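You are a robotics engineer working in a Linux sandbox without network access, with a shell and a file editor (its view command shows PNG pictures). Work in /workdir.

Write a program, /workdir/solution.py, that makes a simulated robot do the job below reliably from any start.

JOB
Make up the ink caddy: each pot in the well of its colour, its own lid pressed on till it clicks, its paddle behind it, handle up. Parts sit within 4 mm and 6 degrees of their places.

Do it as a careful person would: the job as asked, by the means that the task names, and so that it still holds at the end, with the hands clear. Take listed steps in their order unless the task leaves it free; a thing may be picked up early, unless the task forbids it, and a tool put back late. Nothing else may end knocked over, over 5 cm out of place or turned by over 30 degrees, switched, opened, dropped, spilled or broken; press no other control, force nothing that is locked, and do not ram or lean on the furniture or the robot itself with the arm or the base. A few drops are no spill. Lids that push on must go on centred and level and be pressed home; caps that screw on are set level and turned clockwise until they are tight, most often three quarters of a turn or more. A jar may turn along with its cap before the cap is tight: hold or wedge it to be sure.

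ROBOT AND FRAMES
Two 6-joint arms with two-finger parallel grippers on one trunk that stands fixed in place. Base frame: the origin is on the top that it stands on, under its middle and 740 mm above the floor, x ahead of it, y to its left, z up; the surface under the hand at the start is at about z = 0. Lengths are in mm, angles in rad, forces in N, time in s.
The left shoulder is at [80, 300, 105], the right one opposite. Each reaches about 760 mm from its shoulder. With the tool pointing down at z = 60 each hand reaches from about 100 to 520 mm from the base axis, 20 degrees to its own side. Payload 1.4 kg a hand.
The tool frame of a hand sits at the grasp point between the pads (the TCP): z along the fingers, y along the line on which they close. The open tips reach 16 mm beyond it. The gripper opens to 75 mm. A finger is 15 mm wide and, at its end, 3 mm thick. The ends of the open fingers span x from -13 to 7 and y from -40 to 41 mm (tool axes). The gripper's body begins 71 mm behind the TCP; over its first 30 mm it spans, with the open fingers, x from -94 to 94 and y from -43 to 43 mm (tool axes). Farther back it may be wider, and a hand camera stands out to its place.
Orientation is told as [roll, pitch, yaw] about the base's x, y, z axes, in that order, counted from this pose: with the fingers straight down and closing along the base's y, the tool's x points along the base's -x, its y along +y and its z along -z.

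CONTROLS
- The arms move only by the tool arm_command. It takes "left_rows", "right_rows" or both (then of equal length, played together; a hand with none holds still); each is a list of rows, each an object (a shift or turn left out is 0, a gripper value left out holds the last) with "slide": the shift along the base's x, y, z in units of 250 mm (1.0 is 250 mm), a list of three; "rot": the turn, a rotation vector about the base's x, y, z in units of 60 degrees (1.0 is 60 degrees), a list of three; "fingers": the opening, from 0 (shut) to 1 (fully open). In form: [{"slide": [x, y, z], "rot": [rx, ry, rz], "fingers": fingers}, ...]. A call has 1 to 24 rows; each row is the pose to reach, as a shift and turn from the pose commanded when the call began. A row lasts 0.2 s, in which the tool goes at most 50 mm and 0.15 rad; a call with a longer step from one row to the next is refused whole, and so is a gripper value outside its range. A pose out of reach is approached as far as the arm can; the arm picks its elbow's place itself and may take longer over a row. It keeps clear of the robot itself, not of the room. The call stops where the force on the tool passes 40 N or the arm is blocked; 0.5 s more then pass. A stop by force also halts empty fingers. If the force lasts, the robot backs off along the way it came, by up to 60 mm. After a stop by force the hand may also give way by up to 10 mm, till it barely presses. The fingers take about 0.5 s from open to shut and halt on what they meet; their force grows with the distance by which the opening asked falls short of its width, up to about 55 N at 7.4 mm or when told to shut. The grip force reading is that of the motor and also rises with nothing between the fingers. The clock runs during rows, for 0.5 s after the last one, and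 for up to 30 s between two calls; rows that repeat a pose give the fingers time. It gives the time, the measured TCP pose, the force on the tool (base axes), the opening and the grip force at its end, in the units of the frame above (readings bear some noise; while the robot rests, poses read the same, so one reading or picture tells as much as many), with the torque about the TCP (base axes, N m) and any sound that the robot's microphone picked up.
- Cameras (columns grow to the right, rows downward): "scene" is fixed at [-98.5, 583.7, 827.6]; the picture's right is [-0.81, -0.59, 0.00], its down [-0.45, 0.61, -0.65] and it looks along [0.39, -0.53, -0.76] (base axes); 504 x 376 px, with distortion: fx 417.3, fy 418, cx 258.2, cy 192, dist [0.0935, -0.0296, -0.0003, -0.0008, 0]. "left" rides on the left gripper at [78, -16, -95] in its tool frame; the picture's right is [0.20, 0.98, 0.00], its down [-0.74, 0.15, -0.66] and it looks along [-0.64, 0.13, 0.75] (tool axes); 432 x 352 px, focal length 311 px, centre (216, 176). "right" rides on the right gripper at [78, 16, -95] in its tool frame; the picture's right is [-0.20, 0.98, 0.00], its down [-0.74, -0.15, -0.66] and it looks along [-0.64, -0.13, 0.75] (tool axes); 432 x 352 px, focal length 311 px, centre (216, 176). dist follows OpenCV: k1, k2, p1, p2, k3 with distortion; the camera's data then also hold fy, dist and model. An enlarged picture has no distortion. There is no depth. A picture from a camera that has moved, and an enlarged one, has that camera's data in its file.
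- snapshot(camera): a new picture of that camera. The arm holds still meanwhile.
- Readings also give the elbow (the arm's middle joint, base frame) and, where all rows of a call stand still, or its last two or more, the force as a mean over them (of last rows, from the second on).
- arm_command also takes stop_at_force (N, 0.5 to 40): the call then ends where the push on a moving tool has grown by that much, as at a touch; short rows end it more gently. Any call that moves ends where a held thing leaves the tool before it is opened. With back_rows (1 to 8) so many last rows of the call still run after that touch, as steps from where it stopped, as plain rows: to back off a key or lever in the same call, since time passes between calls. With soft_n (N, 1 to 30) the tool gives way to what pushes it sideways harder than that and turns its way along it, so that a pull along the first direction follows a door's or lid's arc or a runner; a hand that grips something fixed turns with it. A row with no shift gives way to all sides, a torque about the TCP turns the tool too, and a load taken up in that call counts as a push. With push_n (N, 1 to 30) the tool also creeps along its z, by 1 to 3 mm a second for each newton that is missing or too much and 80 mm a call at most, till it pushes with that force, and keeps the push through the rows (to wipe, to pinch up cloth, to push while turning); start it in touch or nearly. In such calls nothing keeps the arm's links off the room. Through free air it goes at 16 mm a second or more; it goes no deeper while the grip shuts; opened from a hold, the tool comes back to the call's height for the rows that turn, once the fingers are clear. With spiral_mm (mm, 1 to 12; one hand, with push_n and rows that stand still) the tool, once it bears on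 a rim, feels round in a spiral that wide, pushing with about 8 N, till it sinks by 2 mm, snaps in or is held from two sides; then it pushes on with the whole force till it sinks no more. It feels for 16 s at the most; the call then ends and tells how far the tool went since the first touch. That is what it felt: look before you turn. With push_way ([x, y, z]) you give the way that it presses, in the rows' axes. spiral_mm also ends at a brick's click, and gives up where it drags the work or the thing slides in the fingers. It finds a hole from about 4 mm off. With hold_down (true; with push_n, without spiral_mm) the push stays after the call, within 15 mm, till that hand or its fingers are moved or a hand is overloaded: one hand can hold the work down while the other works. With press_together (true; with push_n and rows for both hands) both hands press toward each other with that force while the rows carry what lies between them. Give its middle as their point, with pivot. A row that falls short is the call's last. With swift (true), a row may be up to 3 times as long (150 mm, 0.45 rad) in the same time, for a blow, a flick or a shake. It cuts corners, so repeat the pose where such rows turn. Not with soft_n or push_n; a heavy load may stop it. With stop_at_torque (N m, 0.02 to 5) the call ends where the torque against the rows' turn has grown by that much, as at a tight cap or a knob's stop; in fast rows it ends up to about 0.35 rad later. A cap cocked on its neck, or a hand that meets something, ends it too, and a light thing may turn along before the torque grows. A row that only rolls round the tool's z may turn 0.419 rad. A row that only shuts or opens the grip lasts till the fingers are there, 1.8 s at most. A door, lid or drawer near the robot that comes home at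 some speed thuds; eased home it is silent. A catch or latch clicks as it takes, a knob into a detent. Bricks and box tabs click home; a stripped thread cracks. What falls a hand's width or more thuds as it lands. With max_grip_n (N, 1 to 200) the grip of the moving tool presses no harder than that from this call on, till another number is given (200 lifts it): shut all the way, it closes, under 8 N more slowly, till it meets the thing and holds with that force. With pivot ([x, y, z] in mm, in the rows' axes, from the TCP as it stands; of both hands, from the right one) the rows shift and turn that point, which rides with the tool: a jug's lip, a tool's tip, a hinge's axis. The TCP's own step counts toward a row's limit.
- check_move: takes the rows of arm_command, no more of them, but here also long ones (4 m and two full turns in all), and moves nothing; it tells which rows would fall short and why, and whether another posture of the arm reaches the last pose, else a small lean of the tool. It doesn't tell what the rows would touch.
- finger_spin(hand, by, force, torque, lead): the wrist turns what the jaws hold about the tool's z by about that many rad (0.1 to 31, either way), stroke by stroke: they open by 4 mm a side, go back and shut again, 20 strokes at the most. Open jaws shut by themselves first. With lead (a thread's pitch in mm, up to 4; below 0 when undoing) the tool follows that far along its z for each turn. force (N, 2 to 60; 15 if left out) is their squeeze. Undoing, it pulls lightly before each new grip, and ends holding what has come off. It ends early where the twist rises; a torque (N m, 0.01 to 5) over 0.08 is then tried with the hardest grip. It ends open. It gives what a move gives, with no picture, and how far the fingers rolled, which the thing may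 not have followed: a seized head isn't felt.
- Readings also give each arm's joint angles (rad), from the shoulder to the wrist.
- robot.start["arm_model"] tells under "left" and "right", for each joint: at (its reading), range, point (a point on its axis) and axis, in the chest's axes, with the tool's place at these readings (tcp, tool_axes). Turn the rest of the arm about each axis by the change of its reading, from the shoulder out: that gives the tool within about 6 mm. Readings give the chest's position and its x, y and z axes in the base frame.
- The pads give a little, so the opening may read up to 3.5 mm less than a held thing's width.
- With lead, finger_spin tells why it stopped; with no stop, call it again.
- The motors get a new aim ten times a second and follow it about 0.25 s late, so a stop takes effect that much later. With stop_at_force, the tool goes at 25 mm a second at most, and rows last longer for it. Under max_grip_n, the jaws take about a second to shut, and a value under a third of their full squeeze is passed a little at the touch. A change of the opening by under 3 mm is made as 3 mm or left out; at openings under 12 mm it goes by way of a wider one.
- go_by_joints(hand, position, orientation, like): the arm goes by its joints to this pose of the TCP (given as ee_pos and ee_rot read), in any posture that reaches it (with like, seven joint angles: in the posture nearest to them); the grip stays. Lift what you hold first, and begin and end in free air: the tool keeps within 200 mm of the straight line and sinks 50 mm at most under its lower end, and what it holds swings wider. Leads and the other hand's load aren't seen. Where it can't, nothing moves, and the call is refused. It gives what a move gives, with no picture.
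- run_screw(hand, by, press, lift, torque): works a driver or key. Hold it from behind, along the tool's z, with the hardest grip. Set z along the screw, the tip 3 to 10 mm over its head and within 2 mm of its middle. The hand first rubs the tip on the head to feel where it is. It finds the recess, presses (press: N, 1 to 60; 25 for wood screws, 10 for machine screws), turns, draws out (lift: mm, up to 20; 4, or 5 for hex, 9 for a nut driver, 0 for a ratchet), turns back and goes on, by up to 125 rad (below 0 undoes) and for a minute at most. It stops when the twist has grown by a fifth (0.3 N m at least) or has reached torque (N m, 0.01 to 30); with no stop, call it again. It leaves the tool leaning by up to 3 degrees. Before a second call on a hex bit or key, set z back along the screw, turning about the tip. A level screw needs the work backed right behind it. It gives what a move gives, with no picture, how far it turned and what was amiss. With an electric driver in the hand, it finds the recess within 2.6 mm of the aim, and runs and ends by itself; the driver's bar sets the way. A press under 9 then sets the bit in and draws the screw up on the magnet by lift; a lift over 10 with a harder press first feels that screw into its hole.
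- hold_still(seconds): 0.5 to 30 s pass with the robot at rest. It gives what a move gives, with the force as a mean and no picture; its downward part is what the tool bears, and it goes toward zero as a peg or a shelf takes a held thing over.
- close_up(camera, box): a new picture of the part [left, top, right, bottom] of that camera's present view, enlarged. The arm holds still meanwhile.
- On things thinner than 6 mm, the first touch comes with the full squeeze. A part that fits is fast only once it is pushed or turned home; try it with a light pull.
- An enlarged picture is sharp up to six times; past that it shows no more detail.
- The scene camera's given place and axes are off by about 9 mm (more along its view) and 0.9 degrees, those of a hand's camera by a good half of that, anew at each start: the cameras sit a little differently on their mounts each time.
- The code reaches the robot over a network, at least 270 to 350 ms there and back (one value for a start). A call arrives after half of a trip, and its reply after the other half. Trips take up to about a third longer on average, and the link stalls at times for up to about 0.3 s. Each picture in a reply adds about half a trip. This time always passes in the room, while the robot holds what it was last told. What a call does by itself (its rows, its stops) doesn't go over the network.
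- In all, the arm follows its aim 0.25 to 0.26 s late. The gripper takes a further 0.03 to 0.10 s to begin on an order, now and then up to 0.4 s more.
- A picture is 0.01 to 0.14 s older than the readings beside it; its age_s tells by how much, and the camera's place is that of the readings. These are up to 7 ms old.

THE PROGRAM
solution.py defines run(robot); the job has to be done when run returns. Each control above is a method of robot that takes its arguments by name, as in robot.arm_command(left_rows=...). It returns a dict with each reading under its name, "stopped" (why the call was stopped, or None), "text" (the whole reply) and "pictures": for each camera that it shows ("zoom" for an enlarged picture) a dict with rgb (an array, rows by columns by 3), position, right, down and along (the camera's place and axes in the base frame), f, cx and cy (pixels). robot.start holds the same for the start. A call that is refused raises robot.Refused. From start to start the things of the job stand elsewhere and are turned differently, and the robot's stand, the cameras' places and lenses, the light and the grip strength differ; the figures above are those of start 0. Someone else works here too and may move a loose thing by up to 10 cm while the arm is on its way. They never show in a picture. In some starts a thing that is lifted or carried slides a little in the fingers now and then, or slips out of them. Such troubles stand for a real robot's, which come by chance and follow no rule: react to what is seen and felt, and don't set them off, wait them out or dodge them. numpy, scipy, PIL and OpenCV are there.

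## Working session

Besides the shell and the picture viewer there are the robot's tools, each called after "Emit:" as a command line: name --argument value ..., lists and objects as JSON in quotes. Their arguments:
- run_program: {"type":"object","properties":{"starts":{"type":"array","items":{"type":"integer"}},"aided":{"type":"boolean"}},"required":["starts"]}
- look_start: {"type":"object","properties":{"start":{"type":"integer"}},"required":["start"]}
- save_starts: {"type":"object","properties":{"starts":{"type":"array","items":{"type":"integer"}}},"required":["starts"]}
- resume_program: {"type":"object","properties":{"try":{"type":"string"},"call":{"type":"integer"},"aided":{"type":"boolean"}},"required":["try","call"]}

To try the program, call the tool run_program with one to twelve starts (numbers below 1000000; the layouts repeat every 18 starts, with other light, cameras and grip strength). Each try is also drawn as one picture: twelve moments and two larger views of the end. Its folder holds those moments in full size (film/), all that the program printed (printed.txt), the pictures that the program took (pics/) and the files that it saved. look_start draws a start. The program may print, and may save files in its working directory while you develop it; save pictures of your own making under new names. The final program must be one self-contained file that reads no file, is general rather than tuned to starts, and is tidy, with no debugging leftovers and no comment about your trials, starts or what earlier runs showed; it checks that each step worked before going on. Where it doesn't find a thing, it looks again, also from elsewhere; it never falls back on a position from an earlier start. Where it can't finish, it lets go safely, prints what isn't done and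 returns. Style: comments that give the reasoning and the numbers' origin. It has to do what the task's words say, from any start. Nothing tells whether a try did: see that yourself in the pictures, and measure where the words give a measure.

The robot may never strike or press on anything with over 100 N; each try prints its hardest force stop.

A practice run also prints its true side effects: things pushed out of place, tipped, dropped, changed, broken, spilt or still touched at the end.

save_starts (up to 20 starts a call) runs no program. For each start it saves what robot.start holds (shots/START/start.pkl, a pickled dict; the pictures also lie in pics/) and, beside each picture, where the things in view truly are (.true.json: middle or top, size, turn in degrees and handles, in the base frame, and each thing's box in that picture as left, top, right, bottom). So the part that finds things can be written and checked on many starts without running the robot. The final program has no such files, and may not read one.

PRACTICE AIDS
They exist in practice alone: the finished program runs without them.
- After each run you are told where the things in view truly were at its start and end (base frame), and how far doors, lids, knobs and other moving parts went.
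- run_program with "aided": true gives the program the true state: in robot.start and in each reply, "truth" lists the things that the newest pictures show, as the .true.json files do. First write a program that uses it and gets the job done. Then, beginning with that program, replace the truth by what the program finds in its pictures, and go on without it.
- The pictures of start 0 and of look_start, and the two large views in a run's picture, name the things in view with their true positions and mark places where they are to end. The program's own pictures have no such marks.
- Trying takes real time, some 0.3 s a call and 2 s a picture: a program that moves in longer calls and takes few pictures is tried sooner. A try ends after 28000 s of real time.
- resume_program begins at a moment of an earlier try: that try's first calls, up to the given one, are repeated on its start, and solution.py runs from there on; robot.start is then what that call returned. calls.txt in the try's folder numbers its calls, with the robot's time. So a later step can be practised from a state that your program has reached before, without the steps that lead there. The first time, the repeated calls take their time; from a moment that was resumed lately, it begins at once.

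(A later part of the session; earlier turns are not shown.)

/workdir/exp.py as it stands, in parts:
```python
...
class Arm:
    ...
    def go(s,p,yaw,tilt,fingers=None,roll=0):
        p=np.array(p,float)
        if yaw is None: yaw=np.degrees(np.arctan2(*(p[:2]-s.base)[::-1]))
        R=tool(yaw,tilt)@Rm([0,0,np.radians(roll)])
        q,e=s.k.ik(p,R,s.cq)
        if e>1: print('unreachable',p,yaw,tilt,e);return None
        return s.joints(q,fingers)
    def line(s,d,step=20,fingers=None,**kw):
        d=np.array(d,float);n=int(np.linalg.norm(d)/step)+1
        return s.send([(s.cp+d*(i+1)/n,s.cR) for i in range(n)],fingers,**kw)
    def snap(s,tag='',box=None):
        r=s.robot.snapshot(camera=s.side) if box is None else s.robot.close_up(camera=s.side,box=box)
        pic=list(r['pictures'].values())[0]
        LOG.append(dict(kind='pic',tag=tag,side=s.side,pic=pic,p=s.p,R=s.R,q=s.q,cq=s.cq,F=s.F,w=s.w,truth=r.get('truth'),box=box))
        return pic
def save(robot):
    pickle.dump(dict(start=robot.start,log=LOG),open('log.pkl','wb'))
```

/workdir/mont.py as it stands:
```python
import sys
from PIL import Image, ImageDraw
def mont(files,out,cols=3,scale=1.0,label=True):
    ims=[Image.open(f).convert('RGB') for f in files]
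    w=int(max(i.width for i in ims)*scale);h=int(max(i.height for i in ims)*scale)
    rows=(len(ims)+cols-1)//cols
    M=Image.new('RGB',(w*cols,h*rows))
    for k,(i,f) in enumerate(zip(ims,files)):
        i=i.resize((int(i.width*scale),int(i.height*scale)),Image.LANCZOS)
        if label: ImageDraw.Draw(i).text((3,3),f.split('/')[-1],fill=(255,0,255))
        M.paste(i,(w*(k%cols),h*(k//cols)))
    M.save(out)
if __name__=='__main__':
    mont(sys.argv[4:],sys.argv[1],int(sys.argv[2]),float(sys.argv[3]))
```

Emit:
run_program --starts '[0,3,4]' --aided true

```text
start 0: the program ran to its end; ended at 94 s after 66 calls; force stops 0; side effects: none; picture: runs/005_start0/film.png
truly, at the start (base frame, mm): ink caddy middle [354.0, -8.0, 25.0], turned -99.0 degrees; blue ink pot middle [398.0, 354.0, 35.0], turned -106.0 degrees; blue ink paddle middle [412.0, -366.0, 59.0], turned -90.0 degrees; yellow ink pot middle [295.0, 430.0, 35.0], turned -106.0 degrees; yellow ink paddle middle [411.0, -228.0, 59.0], turned -90.0 degrees; red ink pot middle [404.0, 430.0, 35.0], turned -106.0 degrees; red ink paddle middle [411.0, -319.0, 59.0], turned -90.0 degrees; white ink pot middle [363.0, 286.0, 35.0], turned -106.0 degrees; white ink paddle middle [412.0, -412.0, 59.0], turned -90.0 degrees; black ink pot middle [270.0, 344.0, 35.0], turned -106.0 degrees; black ink paddle middle [411.0, -274.0, 59.0], turned -90.0 degrees; blue pot lid middle [330.0, -398.0, 16.0], turned -90.0 degrees; yellow pot lid middle [330.0, -242.0, 16.0], turned -90.0 degrees; red pot lid middle [238.0, -287.0, 16.0], turned -63.0 degrees; white pot lid middle [330.0, -320.0, 16.0], turned -90.0 degrees; black pot lid middle [250.0, -360.0, 16.0], turned -90.0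 degrees
truly, at the end (base frame, mm): ink caddy middle [354.0, -8.0, 25.0], turned -99.0 degrees; blue ink pot middle [398.0, 354.0, 35.0], turned -106.0 degrees; blue ink paddle middle [412.0, -366.0, 59.0], turned -90.0 degrees; yellow ink pot middle [295.0, 430.0, 35.0], turned -106.0 degrees; yellow ink paddle middle [411.0, -228.0, 59.0], turned -90.0 degrees; red ink pot middle [404.0, 430.0, 35.0], turned -106.0 degrees; red ink paddle middle [411.0, -320.0, 59.0], turned -90.0 degrees; white ink pot middle [363.0, 286.0, 35.0], turned -106.0 degrees; white ink paddle middle [412.0, -412.0, 59.0], turned -90.0 degrees; black ink pot middle [270.0, 344.0, 35.0], turned -106.0 degrees; black ink paddle middle [411.0, -273.0, 59.0], turned -90.0 degrees; blue pot lid middle [330.0, -398.0, 16.0], turned -90.0 degrees; yellow pot lid middle [330.0, -242.0, 16.0], turned -90.0 degrees; red pot lid middle [238.0, -287.0, 16.0], turned -63.0 degrees; white pot lid middle [330.0, -320.0, 16.0], turned -90.0 degrees; black pot lid middle [250.0, -360.0, 16.0], turned -90.0 degrees
0012 -0.0049 -0.0051] [-3.3  4.6 -3.3] 5
left [314.  52. 150.] [311.2  51.5 151.8] [ 0.0049 -0.0088  0.0046 -0.0006 -0.0013 -0.0052] [-3.   3.  -3.5] 6
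left [314.  -8. 150.] [313.3  -7.1 151.6] [-0.002  -0.0157  0.0171 -0.0105 -0.0072 -0.0064] [-4.6  6.7 -4. ] 6
unreachable [254.  -8. 230.] 0 25 6.581026660775344
left [254.  22. 230.] [255.8  23.5 228.3] [-0.0057  0.011  -0.008   0.0109  0.005   0.0048] [ 0.4 -2.1  2.8] 7
left [344.  56. 100.] [342.6  56.4 102. ] [ 0.0042 -0.0147  0.0127 -0.0045  0.0051 -0.0021] [-6.3  4.4 -2.7] 8
left [344.  56. 100.] [343.7  56.1  95.9] [ 0.0023  0.0149 -0.007   0.0066  0.0021 -0.0057] [ 6.  -5.2  1.6] 9
left [344.  -8. 100.] [342.5  -2.9 101.6] [-0.006  -0.0124  0.0142  0.0073  0.0021  0.0069] [-5.7  5.5 -2.8] 10
left [344. 120. 100.] [346.6 117.8  96.3] [ 0.0021  0.0166 -0.0113 -0.0038  0.0031 -0.0021] [ 6.2 -5.   0.6] 11
left [384.  56. 130.] [383.7  57.6 131.5] [-0.0067 -0.0111  0.0106 -0.0059 -0.0096 -0.0045] [-2.   1.8 -0.3] 12
left [344. -58. 110.] [345.6 -55.6 103.9] [-0.0032  0.0109  0.0048 -0.0018  0.012   0.0049] [ 4.1 -4.1  1.6] 13
left [354.  22. 110.] [352.5  23.  112. ] [ 0.0058 -0.0175  0.0182 -0.0095  0.0119  0.0038] [-6.6  6.7 -3. ] 14
right [294. -98. 170.] [ 290.6 -101.   169.1] [-0.0025 -0.0092  0.0135  0.0036 -0.0049 -0.0024] [-4.4 -3.9 -4.6] 20
right [314. -68. 150.] [312.3 -66.7 150.3] [ 0.0046 -0.0078  0.0104 -0.0106 -0.0051 -0.0077] [-5.5 -5.  -4.2] 21
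right [314.  -8. 150.] [314.1  -8.5 151. ] [-0.0037 -0.0114  0.0143 -0.0128 -0.0061 -0.0052] [-5.  -5.3 -3.9] 22
unreachable [254.  -8. 230.] 0 25 3.425827545411509
right [254. -38. 230.] [255.3 -38.4 227.6] [-0.0039  0.0099 -0.0051  0.0058  0.0049  0.0025] [4.1 3.3 5.1] 23
right [344. -72. 100.] [343.4 -69.1 102.3] [ 0.0073 -0.0033 -0.0055 -0.0009 -0.0018 -0.0003] [-6.8 -4.3 -3.6] 24
right [344. -72. 100.] [343.8 -69.5  95.8] [ 0.0053  0.0174 -0.0084  0.0033 -0.0018 -0.0058] [4.5 4.3 2.2] 25
right [344.  -8. 100.] [342.  -12.5 101.6] [-0.0056 -0.0135  0.0129  0.0055  0.0001  0.0066] [-2.7 -3.8 -1.4] 26
right [ 344. -136.  100.] [ 346.4 -133.1   95.9] [ 0.0031  0.0194 -0.0102 -0.0059  0.0002  0.0017] [4.5 4.1 1.2] 27
right [384. -72. 130.] [384.4 -73.2 131.4] [-0.0051 -0.0123  0.011  -0.0112 -0.0061 -0.0071] [-3.4 -3.2 -1.4] 28
right [344.  42. 110.] [344.6  39.5 104.8] [-0.0021  0.0149 -0.0059  0.0107  0.009   0.0067] [0.5 1.9 0.7] 29
right [354. -38. 110.] [353.2 -38.  110.4] [ 0.0018 -0.0161  0.0226 -0.0183  0.0049  0.0086] [-1.5 -1.  -1.2] 30

start 3: the program ran to its end; ended at 94 s after 66 calls; force stops 0; side effects: none; picture: runs/005_start3/film.png
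truly, at the start (base frame, mm): ink caddy middle [369.0, 6.0, 25.0], turned -92.0 degrees; blue ink pot middle [405.0, 357.0, 35.0], turned -90.0 degrees; blue ink paddle middle [392.0, -366.0, 59.0], turned -95.0 degrees; yellow ink pot middle [285.0, 403.0, 35.0], turned -90.0 degrees; yellow ink paddle middle [405.0, -229.0, 59.0], turned -95.0 degrees; red ink pot middle [391.0, 432.0, 35.0], turned -90.0 degrees; red ink paddle middle [396.0, -320.0, 59.0], turned -95.0 degrees; white ink pot middle [389.0, 282.0, 35.0], turned -90.0 degrees; white ink paddle middle [391.0, -412.0, 59.0], turned -95.0 degrees; black ink pot middle [285.0, 313.0, 35.0], turned -90.0 degrees; black ink paddle middle [401.0, -274.0, 59.0], turned -95.0 degrees; blue pot lid middle [308.0, -390.0, 16.0], turned -95.0 degrees; yellow pot lid middle [323.0, -235.0, 16.0], turned -95.0 degrees; red pot lid middle [239.0, -266.0, 16.0], turned -95.0 degrees; white pot lid middle [315.0, -313.0, 16.0], turned -95.0 degrees; black pot lid middle [232.0, -345.0, 16.0], turned -95.0 degrees
truly, at the end (base frame, mm): ink caddy middle [369.0, 6.0, 25.0], turned -92.0 degrees; blue ink pot middle [405.0, 357.0, 35.0], turned -90.0 degrees; blue ink paddle middle [392.0, -366.0, 59.0], turned -95.0 degrees; yellow ink pot middle [285.0, 403.0, 35.0], turned -90.0 degrees; yellow ink paddle middle [405.0, -229.0, 59.0], turned -95.0 degrees; red ink pot middle [391.0, 432.0, 35.0], turned -90.0 degrees; red ink paddle middle [395.0, -321.0, 59.0], turned -95.0 degrees; white ink pot middle [389.0, 282.0, 35.0], turned -90.0 degrees; white ink paddle middle [391.0, -412.0, 59.0], turned -95.0 degrees; black ink pot middle [285.0, 313.0, 35.0], turned -90.0 degrees; black ink paddle middle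 [401.0, -274.0, 59.0], turned -95.0 degrees; blue pot lid middle [308.0, -390.0, 16.0], turned -95.0 degrees; yellow pot lid middle [323.0, -235.0, 16.0], turned -95.0 degrees; red pot lid middle [239.0, -266.0, 16.0], turned -95.0 degrees; white pot lid middle [315.0, -313.0, 16.0], turned -95.0 degrees; black pot lid middle [232.0, -345.0, 16.0], turned -95.0 degrees
.0083 -0.0067 -0.0048] [-3.   3.3 -4.1] 5
left [329.  66. 150.] [325.2  64.9 152.3] [ 0.007  -0.0139  0.0122 -0.0051 -0.0065 -0.0031] [-4.6  3.1 -3.4] 6
left [329.   6. 150.] [328.7   8.7 152.5] [-0.0055 -0.0155  0.0148 -0.0059 -0.01   -0.0108] [-6.2  6.3 -5. ] 6
unreachable [269.   6. 230.] 0 25 3.2272637146232834
left [269.  36. 230.] [270.5  37.6 229.2] [-0.004   0.0095 -0.0094  0.0118  0.0073  0.0052] [ 3.3 -3.4  4. ] 8
left [359.  70. 100.] [356.7  70.8 102. ] [ 0.0044 -0.0194  0.0235 -0.0105  0.0033  0.0021] [-7.   5.4 -3.9] 9
left [359.  70. 100.] [358.   69.   95.7] [ 0.0045  0.0106  0.004  -0.002   0.0003 -0.0075] [ 7.2 -7.5  2.3] 10
left [359.   6. 100.] [358.1   8.8 102.8] [-0.0059 -0.0106  0.0076  0.0051 -0.0037  0.0051] [-0.1  0.4  0.2] 11
left [359. 134. 100.] [364.3 130.6  96.3] [ 0.0033  0.0255 -0.0227 -0.0033  0.0033  0.0001] [ 6.  -3.1  0.8] 12
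left [399.  70. 130.] [398.4  71.4 132. ] [-0.0047 -0.0133  0.0126 -0.007  -0.0055 -0.0057] [-7.4  5.1 -4.2] 13
left [359. -44. 110.] [361.2 -43.1 105.5] [-0.0032  0.0188 -0.0135  0.0086  0.0053  0.0051] [ 1.  -0.2 -0.1] 14
left [369.  36. 110.] [370.1  36.1 111.7] [ 0.001  -0.0049  0.0014 -0.0043  0.0049 -0.0001] [-5.3  4.7 -2.9] 15
right [309. -84. 170.] [305.2 -85.7 170.2] [ 0.0026 -0.0175  0.0199 -0.0025 -0.0018  0.002 ] [-5.2 -3.7 -4. ] 21
right [329. -54. 150.] [328.9 -52.7 151. ] [ 0.0015 -0.0058  0.0036 -0.008  -0.0063 -0.0138] [-3.7 -2.4 -2.1] 22
right [329.   6. 150.] [329.    6.3 153.2] [-0.0036 -0.0007 -0.0103  0.0046 -0.0095 -0.0081] [ 0.2 -0.5  0.4] 23
unreachable [269.   6. 230.] 0 25 5.751938147055164
right [269. -24. 230.] [269.6 -23.4 227.7] [ 0.0025  0.0139 -0.0094  0.0073  0.0072  0.014 ] [4.3 4.  5. ] 24
right [359. -58. 100.] [358.7 -57.7 101.9] [ 0.0037 -0.0121  0.0104 -0.0099  0.0032  0.002 ] [-8.6 -5.6 -3.3] 25
right [359. -58. 100.] [358.3 -56.7  94.7] [ 0.0056  0.0176 -0.0039  0.0007  0.0022 -0.0075] [4.4 3.1 1.4] 26
right [359.   6. 100.] [357.8   1.9 102.1] [-0.0048 -0.0131  0.0151  0.003   0.0022  0.007 ] [-0.6 -1.3  0.2] 27
right [ 359. -122.  100.] [ 362.6 -119.4   95. ] [ 0.0022  0.0255 -0.0171 -0.0029  0.0032 -0.003 ] [6.4 4.  1.7] 28
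right [399. -58. 130.] [399.8 -59.1 132.5] [-0.0073 -0.0094  0.0061 -0.0078 -0.013  -0.0103] [-5.3 -5.1 -2.6] 28
right [359.  56. 110.] [360.   54.9 102.8] [ 0.0009  0.0178 -0.0026  0.0026  0.0122  0.014 ] [4.  5.5 2. ] 30
right [369. -24. 110.] [366.4 -23.8 111.9] [ 0.0072 -0.0158  0.0163 -0.0092  0.007   0.012 ] [-4.3 -2.8 -2.5] 30

start 4: the program ran to its end; ended at 98 s after 66 calls; force stops 0; side effects: none; picture: runs/005_start4/film.png
truly, at the start (base frame, mm): ink caddy middle [372.0, -2.0, 25.0], turned 85.0 degrees; blue ink pot middle [379.0, 324.0, 35.0], turned -114.0 degrees; blue ink paddle middle [396.0, -379.0, 59.0], turned -94.0 degrees; yellow ink pot middle [287.0, 413.0, 35.0], turned -114.0 degrees; yellow ink paddle middle [405.0, -241.0, 59.0], turned -94.0 degrees; red ink pot middle [395.0, 398.0, 35.0], turned -114.0 degrees; red ink paddle middle [398.0, -333.0, 59.0], turned -94.0 degrees; white ink pot middle [334.0, 261.0, 35.0], turned -114.0 degrees; white ink paddle middle [393.0, -424.0, 59.0], turned -94.0 degrees; black ink pot middle [251.0, 331.0, 35.0], turned -114.0 degrees; black ink paddle middle [402.0, -287.0, 59.0], turned -94.0 degrees; blue pot lid middle [313.0, -405.0, 16.0], turned -94.0 degrees; yellow pot lid middle [323.0, -250.0, 16.0], turned -94.0 degrees; red pot lid middle [238.0, -294.0, 16.0], turned -97.0 degrees; white pot lid middle [318.0, -327.0, 16.0], turned -94.0 degrees; black pot lid middle [232.0, -374.0, 16.0], turned 134.0 degrees
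truly, at the end (base frame, mm): ink caddy middle [372.0, -2.0, 25.0], turned 85.0 degrees; blue ink paddle middle [396.0, -379.0, 59.0], turned -94.0 degrees; yellow ink pot middle [287.0, 413.0, 35.0], turned -114.0 degrees; yellow ink paddle middle [405.0, -241.0, 59.0], turned -94.0 degrees; red ink pot middle [395.0, 398.0, 35.0], turned -114.0 degrees; red ink paddle middle [398.0, -333.0, 59.0], turned -94.0 degrees; white ink pot middle [334.0, 261.0, 35.0], turned -114.0 degrees; white ink paddle middle [393.0, -424.0, 59.0], turned -94.0 degrees; black ink pot middle [251.0, 331.0, 35.0], turned -114.0 degrees; black ink paddle middle [402.0, -287.0, 59.0], turned -94.0 degrees; blue pot lid middle [313.0, -405.0, 16.0], turned -94.0 degrees; yellow pot lid middle [323.0, -250.0, 16.0], turned -94.0 degrees; red pot lid middle [238.0, -294.0, 16.0], turned -97.0 degrees; white pot lid middle [318.0, -327.0, 16.0], turned -94.0 degrees; black pot lid middle [232.0, -374.0, 16.0], turned 134.0 degrees; lid board middle [313.0, -327.0, 19.0], turned -94.0 degrees
0.0029 -0.0089 -0.0074] [ 0.5 -0.4 -0.4] 5
left [332.  58. 150.] [329.   56.3 151.3] [ 0.0049 -0.0077  0.0067 -0.0027 -0.0095 -0.0052] [-4.7  2.4 -2.1] 6
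left [332.  -2. 150.] [331.1  -1.7 152.3] [-0.0023 -0.0084  0.003  -0.0007 -0.0082  0.0004] [-0.2  1.6 -1.4] 6
unreachable [272.  -2. 230.] 0 25 4.845702943669863
left [272.  28. 230.] [273.9  27.5 227. ] [-0.0013  0.0101 -0.0015  0.      0.0049  0.0026] [ 1.4  0.6 -0.4] 7
left [362.  62. 100.] [358.6  63.1 102.2] [ 0.0062 -0.0274  0.034  -0.0164  0.0092  0.0047] [-8.1  5.8 -2.8] 8
left [362.  62. 100.] [361.1  61.3  95.8] [ 0.004   0.0108  0.0002 -0.0018  0.0032 -0.0059] [ 7.5 -5.1  2.5] 9
left [362.  -2. 100.] [359.5   1.3 102.6] [-0.0018 -0.0165  0.016   0.0023  0.0001  0.0067] [-5.7  5.7 -1.6] 10
left [362. 126. 100.] [364.1 124.5  96.2] [ 0.0019  0.0091  0.0021 -0.014   0.0032  0.0017] [ 4.6 -3.5  1.3] 11
left [402.  62. 130.] [400.6  62.5 133.6] [-0.0032 -0.0153  0.0103 -0.0052 -0.0075 -0.004 ] [-6.3  4.2 -3.5] 12
left [362. -52. 110.] [364.2 -50.4 102.7] [-0.0051  0.0165 -0.001   0.      0.007   0.0087] [ 1.6 -1.2 -0.5] 13
left [372.  28. 110.] [370.3  28.8 111.1] [ 0.0033 -0.0148  0.02   -0.0133  0.0055  0.0062] [-2.8  1.5 -1.1] 14
right [312. -92. 170.] [310.6 -95.5 169.7] [-0.009  -0.0124  0.0165 -0.0032 -0.0068 -0.0019] [-3.6 -4.2 -3.4] 20
right [332. -62. 150.] [329.7 -60.3 152.1] [ 0.0055 -0.0095  0.005  -0.0056 -0.0049 -0.0036] [-4.7 -4.2 -4.2] 21
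right [332.  -2. 150.] [333.9  -3.7 151.3] [-0.0092 -0.0044  0.0031 -0.0058 -0.0104 -0.0125] [ 1.9 -0.1  0.1] 21
unreachable [272.  -2. 230.] 0 25 3.9620519234680183
right [272. -32. 230.] [274.9 -32.3 228.4] [-0.0026  0.0141 -0.0121  0.0087  0.0141  0.012 ] [2.8 2.8 2.9] 22
right [362. -66. 100.] [360.5 -64.9  99.8] [ 0.0038 -0.0126  0.0213 -0.0174  0.0002  0.0001] [-5.9 -3.8 -2.8] 23
right [362. -66. 100.] [362.6 -64.4  95.2] [ 0.0044  0.0209 -0.0114  0.0038  0.0002 -0.0065] [7.7 5.5 1.2] 24
right [362.  -2. 100.] [360.6  -5.4 102.3] [-0.0037 -0.0136  0.0128  0.0006  0.0022  0.0091] [-2.  -1.7  0. ] 25
right [ 362. -130.  100.] [ 362.9 -127.    97.3] [ 0.0074  0.0137 -0.0096 -0.0028  0.0022  0.0002] [7.  4.7 1.8] 26
right [402. -66. 130.] [400.8 -68.2 132.3] [-0.0069 -0.0196  0.0229 -0.0126 -0.0083 -0.0028] [-4.5 -4.  -2.2] 27
right [362.  48. 110.] [364.8  46.5 103.8] [-0.0041  0.0184 -0.008   0.0032  0.0072  0.007 ] [4.8 3.9 1.5] 28
right [372. -32. 110.] [370.3 -31.9 111.8] [ 0.0057 -0.0127  0.0115 -0.0076  0.0095  0.0096] [-2.8 -1.2 -1.4] 29
```

```bash
cd /workdir; P=runs/005_start0/pics; python3 mont.py pics/m.png 4 1 $(ls $P/*_left.png);  python3 mont.py pics/m2.png 4 1 $(ls $P/*_right.png); grep '>>' runs/005_start0/printed.txt | sort | uniq -c
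```

```text
(no output)
```

View /workdir/pics/m.png

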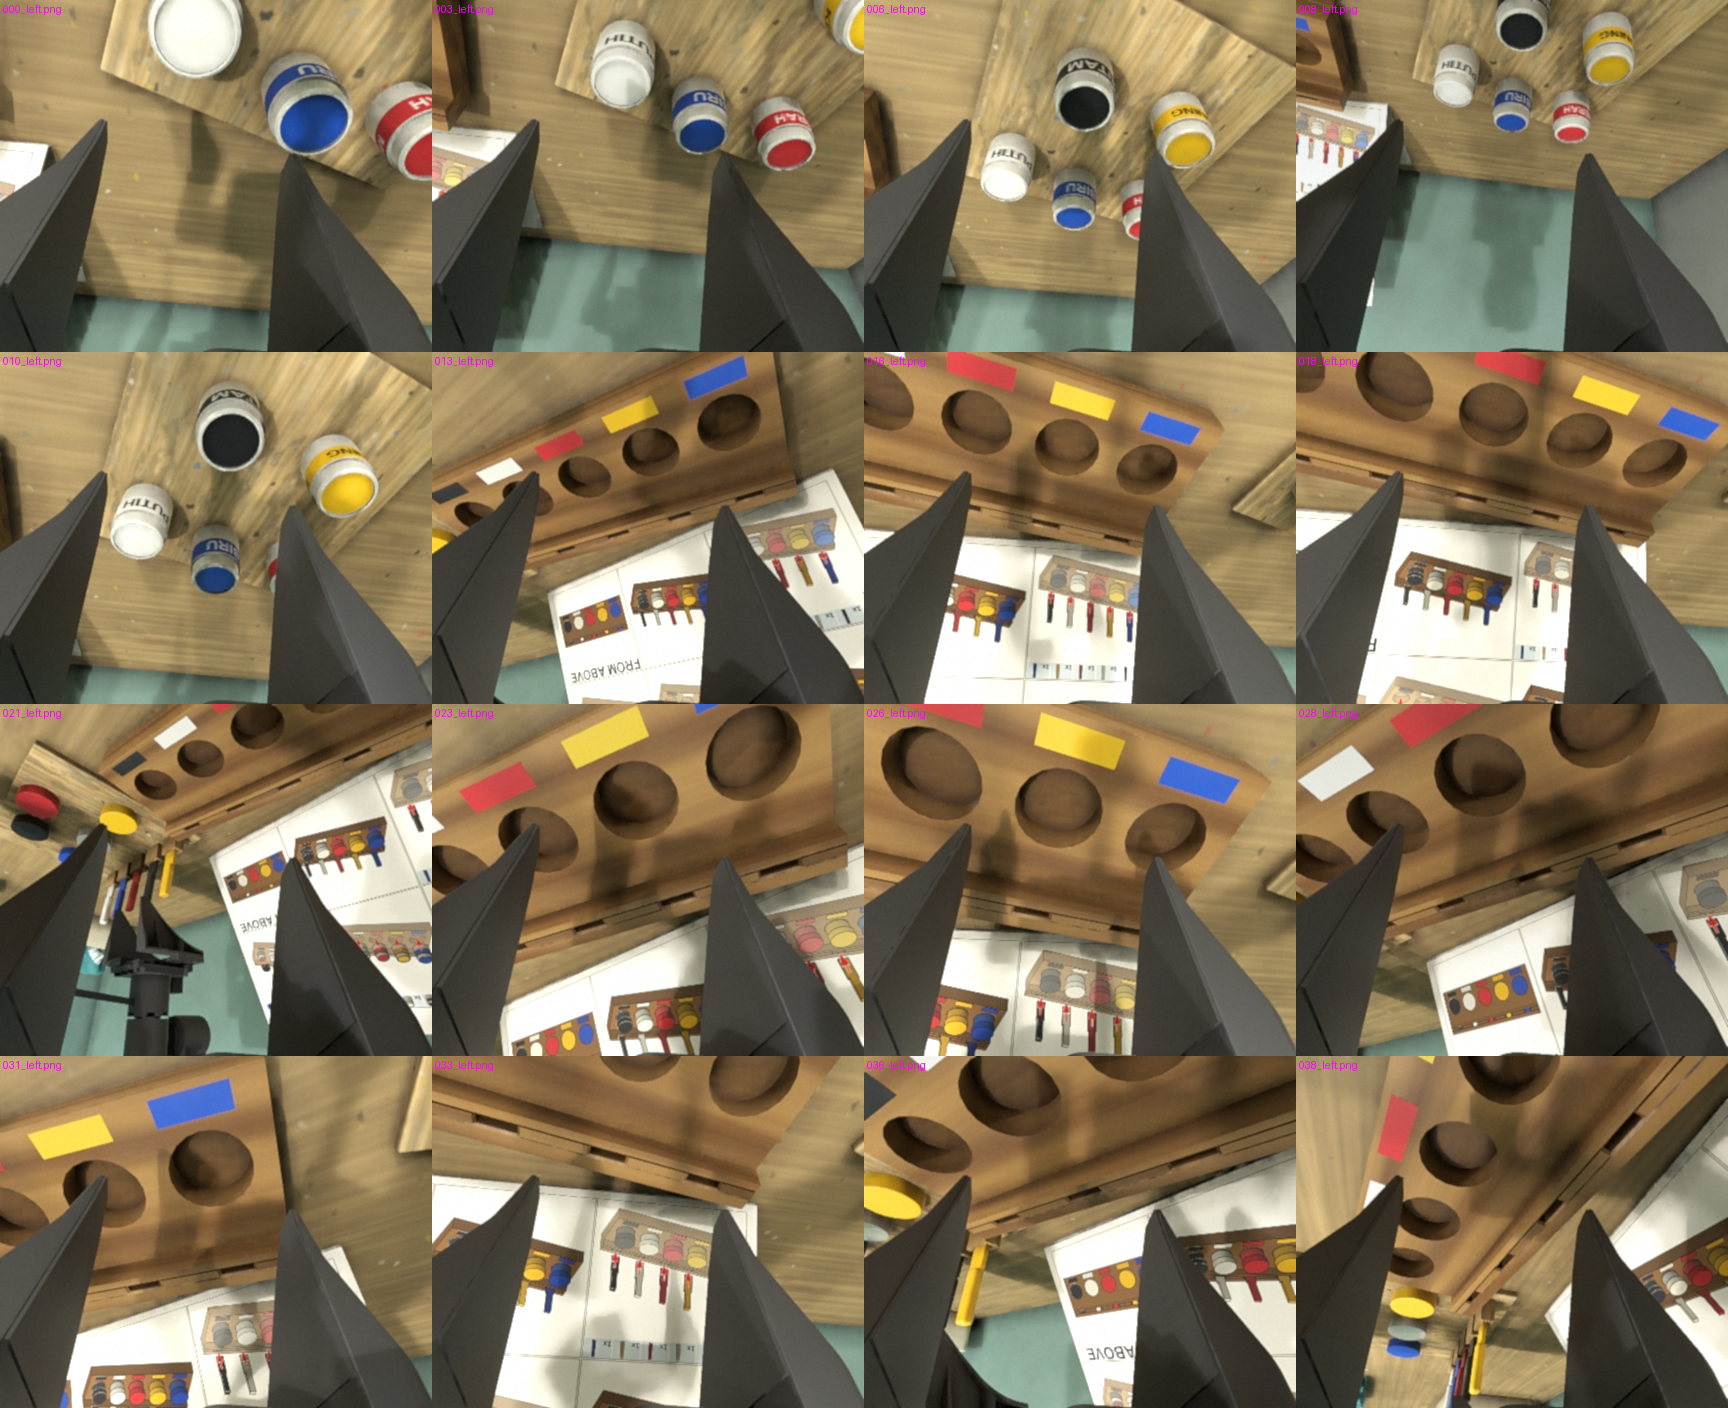

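View /workdir/pics/m2.png

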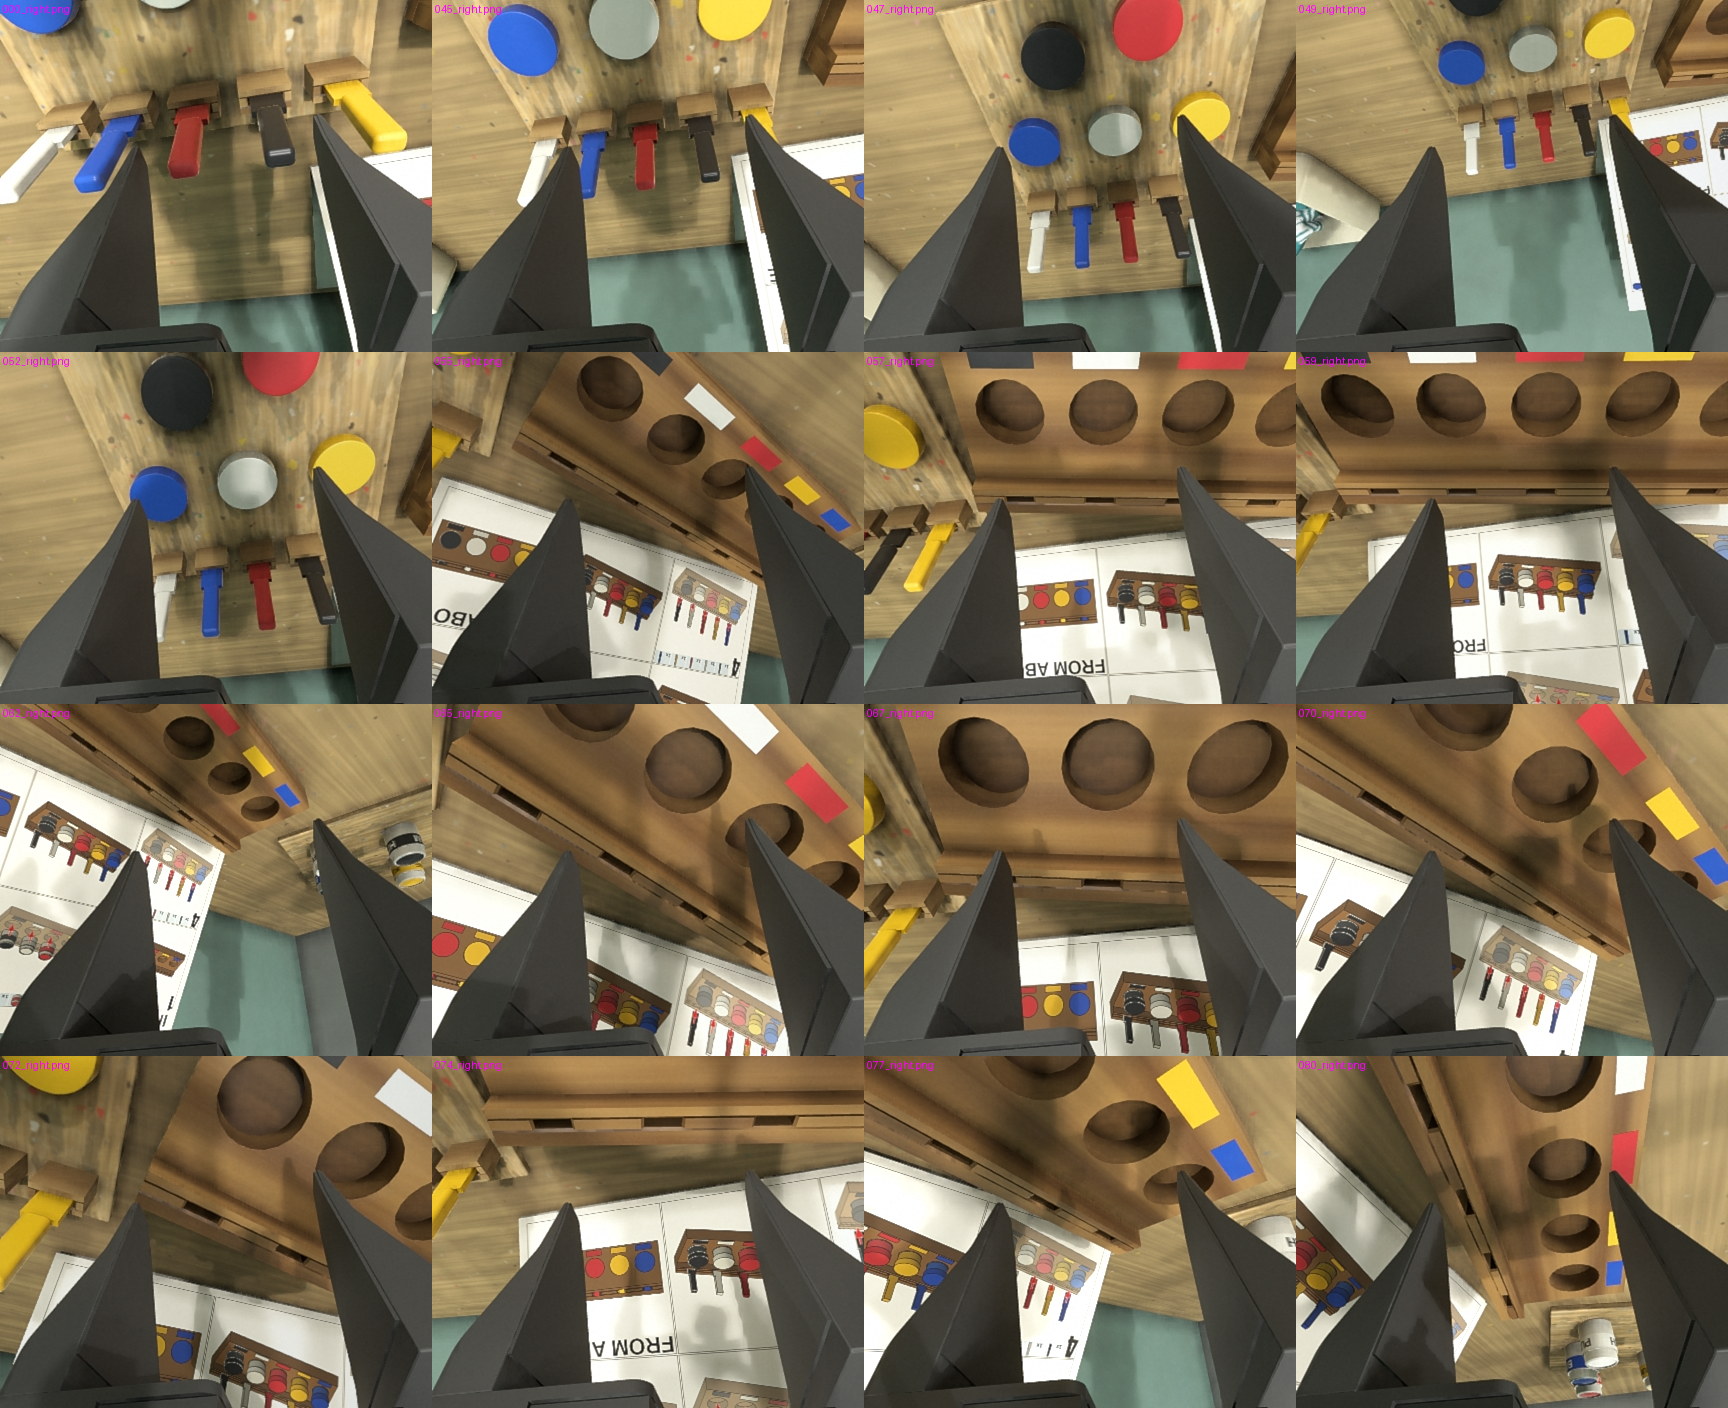

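```bash
cd /workdir; cat > vis0.py <<'E'
import numpy as np, cv2, json, pickle
from scipy.spatial.transform import Rotation as Rot
from PIL import Image
def loadpic(f):
    d=json.load(open(f.replace('.png','.json')));d={k:(np.array(v) if isinstance(v,list) else v) for k,v in d.items()}
    d['rgb']=np.array(Image.open(f).convert('RGB'));return d
def camRt(p):
    R=Rot.from_matrix(np.array([p['right'],p['down'],p['along']]).T).as_matrix();return R,np.array(p['position'],float)
def proj(p,X,R=None,t=None):
    if R is None: R,t=camRt(p)
    Y=(X-t)@R
    return np.stack([p['f']*Y[...,0]/Y[...,2]+p['cx'],p['f']*Y[...,1]/Y[...,2]+p['cy']],-1)
def Rz(a): return Rot.from_euler('z',a,degrees=True).as_matrix()
E
python3 - <<'E'
from vis0 import *
p=loadpic('runs/003_start2/pics/002_zoom.png')
out=[]
for z in (30,50):
    u,v=np.meshgrid(np.arange(-185,185,.25),np.arange(80,-80,-.25))
    X=np.stack([u,v,u*0+z],-1)@Rz(-99).T+[309,-51,0]
    m=proj(p,X).astype('f')-0.5
    im=cv2.remap(p['rgb'],m[...,0],m[...,1],cv2.INTER_CUBIC)
    for k in range(-180,181,20):
        cv2.line(im,(int((k+185)*4),0),(int((k+185)*4),12),(255,0,255));cv2.putText(im,str(k),(int((k+185)*4)-12,26),0,.4,(255,0,255))
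    for k in range(-70,80,10):
        cv2.line(im,(0,int((80-k)*4)),(12,int((80-k)*4)),(255,0,255));cv2.putText(im,str(k),(14,int((80-k)*4)+4),0,.4,(255,0,255))
    out.append(im)
Image.fromarray(np.vstack(out)).save('pics/m.png')
E
```

```text
(no output)
```

View /workdir/pics/m.png

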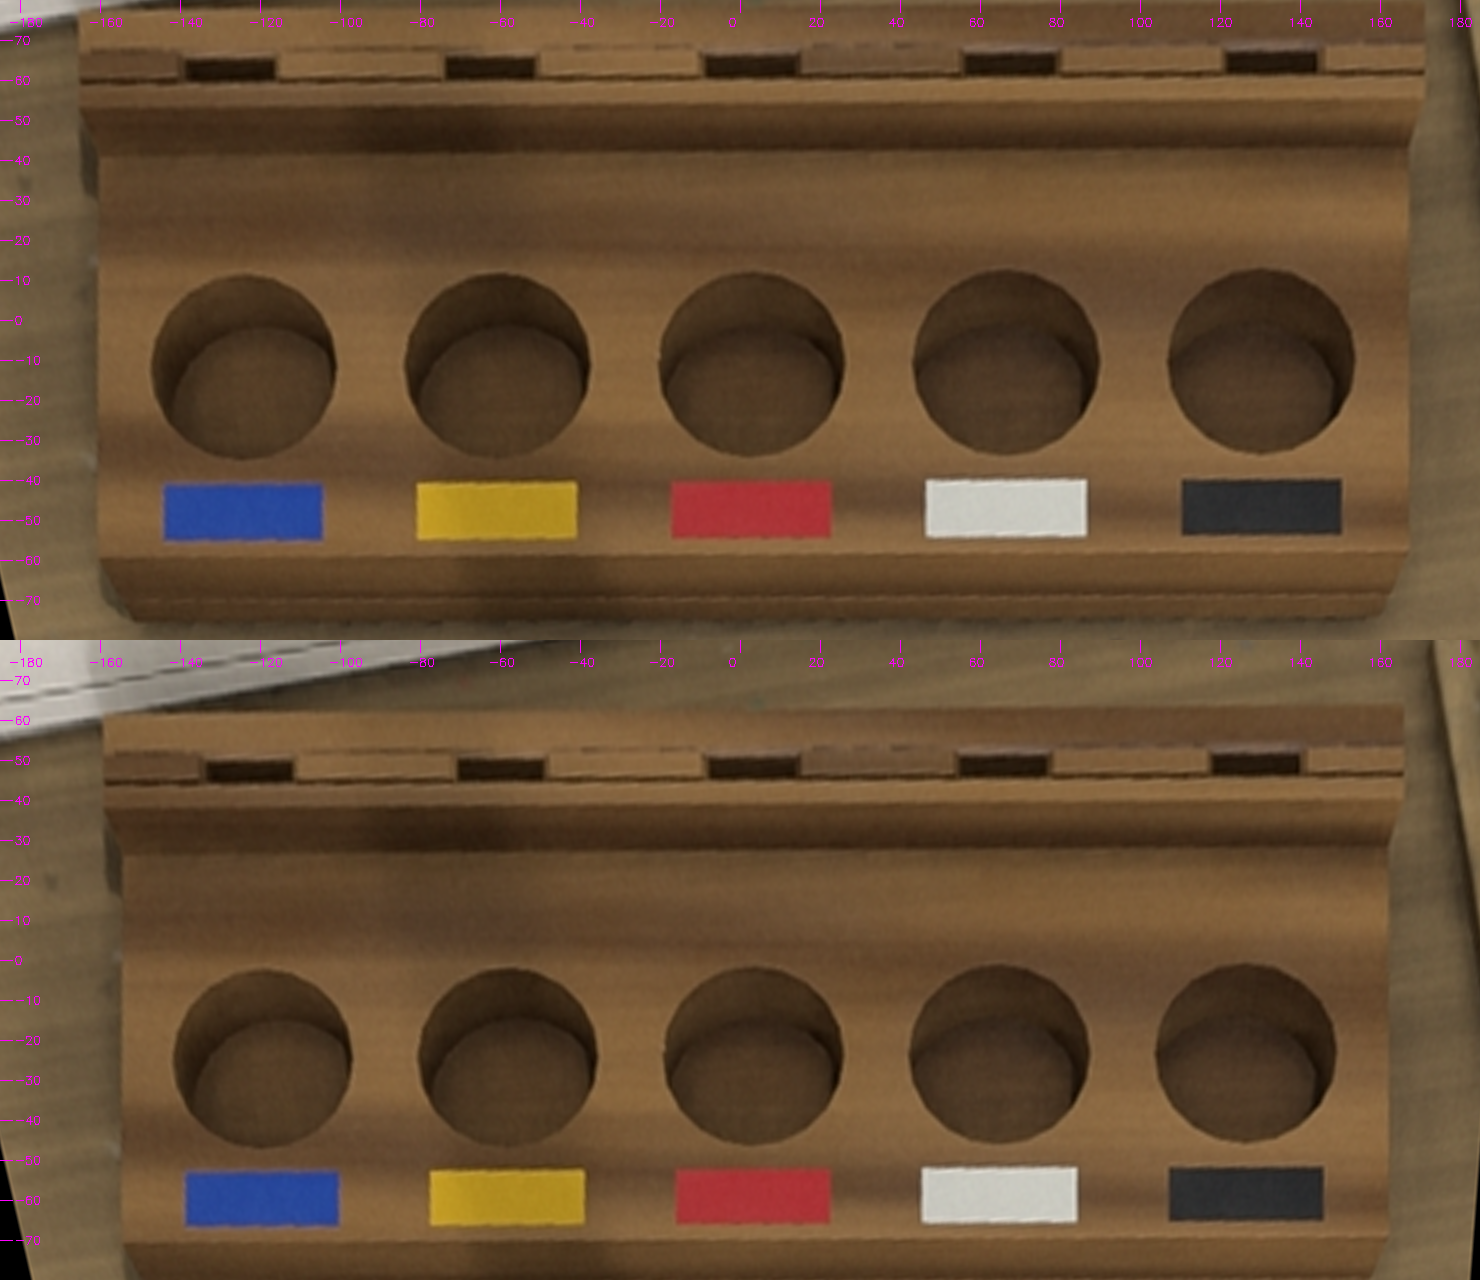

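```bash
cd /workdir; cat >> exp.py <<'E'
def boxat(pic,X,half):
    R=np.array([pic['right'],pic['down'],pic['along']]);Y=R@(np.array(X,float)-pic['position'])
    u=pic['f']*Y[0]/Y[2]+pic['cx'];v=pic['f']*Y[1]/Y[2]+pic['cy'];h=half*pic['f']/Y[2];w=h*432/352
    u=np.clip(u,w,432-w);v=np.clip(v,h,352-h)
    return [int(u-w),int(v-h),int(u+w),int(v+h)]
E
cat > solution.py <<'E'
import sys; sys.path.insert(0,'/workdir')
from exp import *
def run(robot):
    T={t['name']:np.array(t['centre']) for t in robot.start['truth']}
    c=T['ink caddy']
    L=Arm(robot,'left');R=Arm(robot,'right')
    L.line([0,0,25]);R.line([0,0,25])
    def z(a,X,h,tag):
        p=a.snap(tag);a.snap(tag+'z',boxat(p,X,h))
    # pots
    X=T['white ink pot']
    L.go([X[0]-10,X[1],140],0,0);z(L,X,45,'pot')
    X=T['black ink pot']
    L.go([X[0]-10,X[1],140],0,0);z(L,X,45,'pot')
    L.go([X[0]+50,X[1],140],0,0);z(L,X,45,'pot')
    L.go([X[0],X[1]-130,140],0,0)
    L.go([X[0]-20,X[1]-130,100],60,20)
    L.go([X[0]-20,X[1]-70,75],75,35);z(L,X,45,'pot')
    L.go([X[0]-20,X[1]-100,140],60,20)
    L.go([c[0]-20,c[1]+150,150],None,10)
    L.go([c[0]+30,c[1]+100,110],0,10);z(L,c+[50,128,25],40,'slot')
    L.go([c[0]+40,c[1]+128,100],0,0);z(L,c+[50,128,25],30,'slot')
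    L.go([c[0]+50,c[1]+128,100],-50,0);z(L,c+[50,128,25],30,'slot')
    L.go([c[0]+50,c[1]+128,100],-90,10);z(L,c+[50,128,25],30,'slot')
    L.go([c[0]-15,c[1]+128,100],0,0);z(L,c+[-15,128,5],40,'well')
    L.go([c[0]-20,c[1]+150,150],None,10)
    for f in (1,.62,.3,.13,0):
        L.line([0,0,0],fingers=f);L.line([0,0,0],fingers=f);L.snap('fing');L.snap('fingz',[90,70,336,270]);print(f,L.w)
    L.go([300,300,160],None,10,fingers=1)
    X=T['red ink paddle']
    R.go([X[0]-30,X[1],160],0,10);R.go([X[0]-60,X[1],140],0,10)
    R.go([X[0]-60,X[1],100],0,10);z(R,X,60,'paddle')
    R.go([X[0]-50,X[1],80],0,35);z(R,X,60,'paddle')
    R.go([X[0]-60,X[1],150],0,10)
    X=T['white ink paddle']
    R.go([X[0],X[1]-40,150],60,10)
    R.go([X[0],X[1]-50,150],90,35)
    R.go([X[0],X[1]-50,90],90,35);z(R,X,60,'paddle')
    R.go([X[0],X[1]-50,150],90,35)
    R.go([X[0]-80,X[1],150],0,10)
    X=T['black pot lid']
    R.go([X[0],X[1],150],0,0)
    R.go([X[0],X[1],70],0,0);z(R,X,40,'lid')
    R.go([X[0],X[1],150],0,0)
    for f in (1,.62,.3,.13,0):
        R.line([0,0,0],fingers=f);R.line([0,0,0],fingers=f);R.snap('fing');R.snap('fingz',[90,70,336,270]);print(f,R.w)
    save(robot)
E
```

```text
(no output)
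```

Emit:
run_program --starts '[3]' --aided true

```text
start 3: the program ran to its end; ended at 104 s after 93 calls; force stops 0; side effects: none; picture: runs/006_start3/film.png
truly, at the start (base frame, mm): ink caddy middle [369.0, 6.0, 25.0], turned -92.0 degrees; blue ink pot middle [405.0, 357.0, 35.0], turned -90.0 degrees; blue ink paddle middle [392.0, -366.0, 59.0], turned -95.0 degrees; yellow ink pot middle [285.0, 403.0, 35.0], turned -90.0 degrees; yellow ink paddle middle [405.0, -229.0, 59.0], turned -95.0 degrees; red ink pot middle [391.0, 432.0, 35.0], turned -90.0 degrees; red ink paddle middle [396.0, -320.0, 59.0], turned -95.0 degrees; white ink pot middle [389.0, 282.0, 35.0], turned -90.0 degrees; white ink paddle middle [391.0, -412.0, 59.0], turned -95.0 degrees; black ink pot middle [285.0, 313.0, 35.0], turned -90.0 degrees; black ink paddle middle [401.0, -274.0, 59.0], turned -95.0 degrees; blue pot lid middle [308.0, -390.0, 16.0], turned -95.0 degrees; yellow pot lid middle [323.0, -235.0, 16.0], turned -95.0 degrees; red pot lid middle [239.0, -266.0, 16.0], turned -95.0 degrees; white pot lid middle [315.0, -313.0, 16.0], turned -95.0 degrees; black pot lid middle [232.0, -345.0, 16.0], turned -95.0 degrees
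truly, at the end (base frame, mm): ink caddy middle [369.0, 6.0, 25.0], turned -92.0 degrees; blue ink pot middle [405.0, 357.0, 35.0], turned -90.0 degrees; blue ink paddle middle [392.0, -366.0, 59.0], turned -95.0 degrees; yellow ink pot middle [285.0, 403.0, 35.0], turned -90.0 degrees; yellow ink paddle middle [405.0, -229.0, 59.0], turned -95.0 degrees; red ink pot middle [391.0, 432.0, 35.0], turned -90.0 degrees; red ink paddle middle [395.0, -321.0, 59.0], turned -95.0 degrees; white ink pot middle [389.0, 282.0, 35.0], turned -90.0 degrees; white ink paddle middle [391.0, -412.0, 59.0], turned -95.0 degrees; black ink pot middle [285.0, 313.0, 35.0], turned -90.0 degrees; black ink paddle middle [401.0, -274.0, 59.0], turned -95.0 degrees; blue pot lid middle [308.0, -390.0, 16.0], turned -95.0 degrees; yellow pot lid middle [323.0, -235.0, 16.0], turned -95.0 degrees; red pot lid middle [239.0, -266.0, 16.0], turned -95.0 degrees; white pot lid middle [315.0, -313.0, 16.0], turned -95.0 degrees; black pot lid middle [232.0, -345.0, 16.0], turned -95.0 degrees
1 75.1
0.62 47.0
0.3 22.9
0.13 10.0
0 0.0
unreachable [ 391. -462.  150.] 90 35 46.44951698020127
unreachable [ 391. -462.   90.] 90 35 29.305122659566198
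unreachable [ 391. -462.  150.] 90 35 46.44951698020127
1 75.1
0.62 47.0
0.3 22.9
0.13 10.0
0 0.0
```

```bash
cd /workdir; P=runs/006_start3/pics; python3 mont.py pics/m.png 4 1 $(ls $P/*_zoom.png | head -9) $(ls $P/*_zoom.png | tail -9 | head -3); python3 mont.py pics/m2.png 3 1 $(ls $P/*_zoom.png | tail -6)
```

```text
(no output)
```

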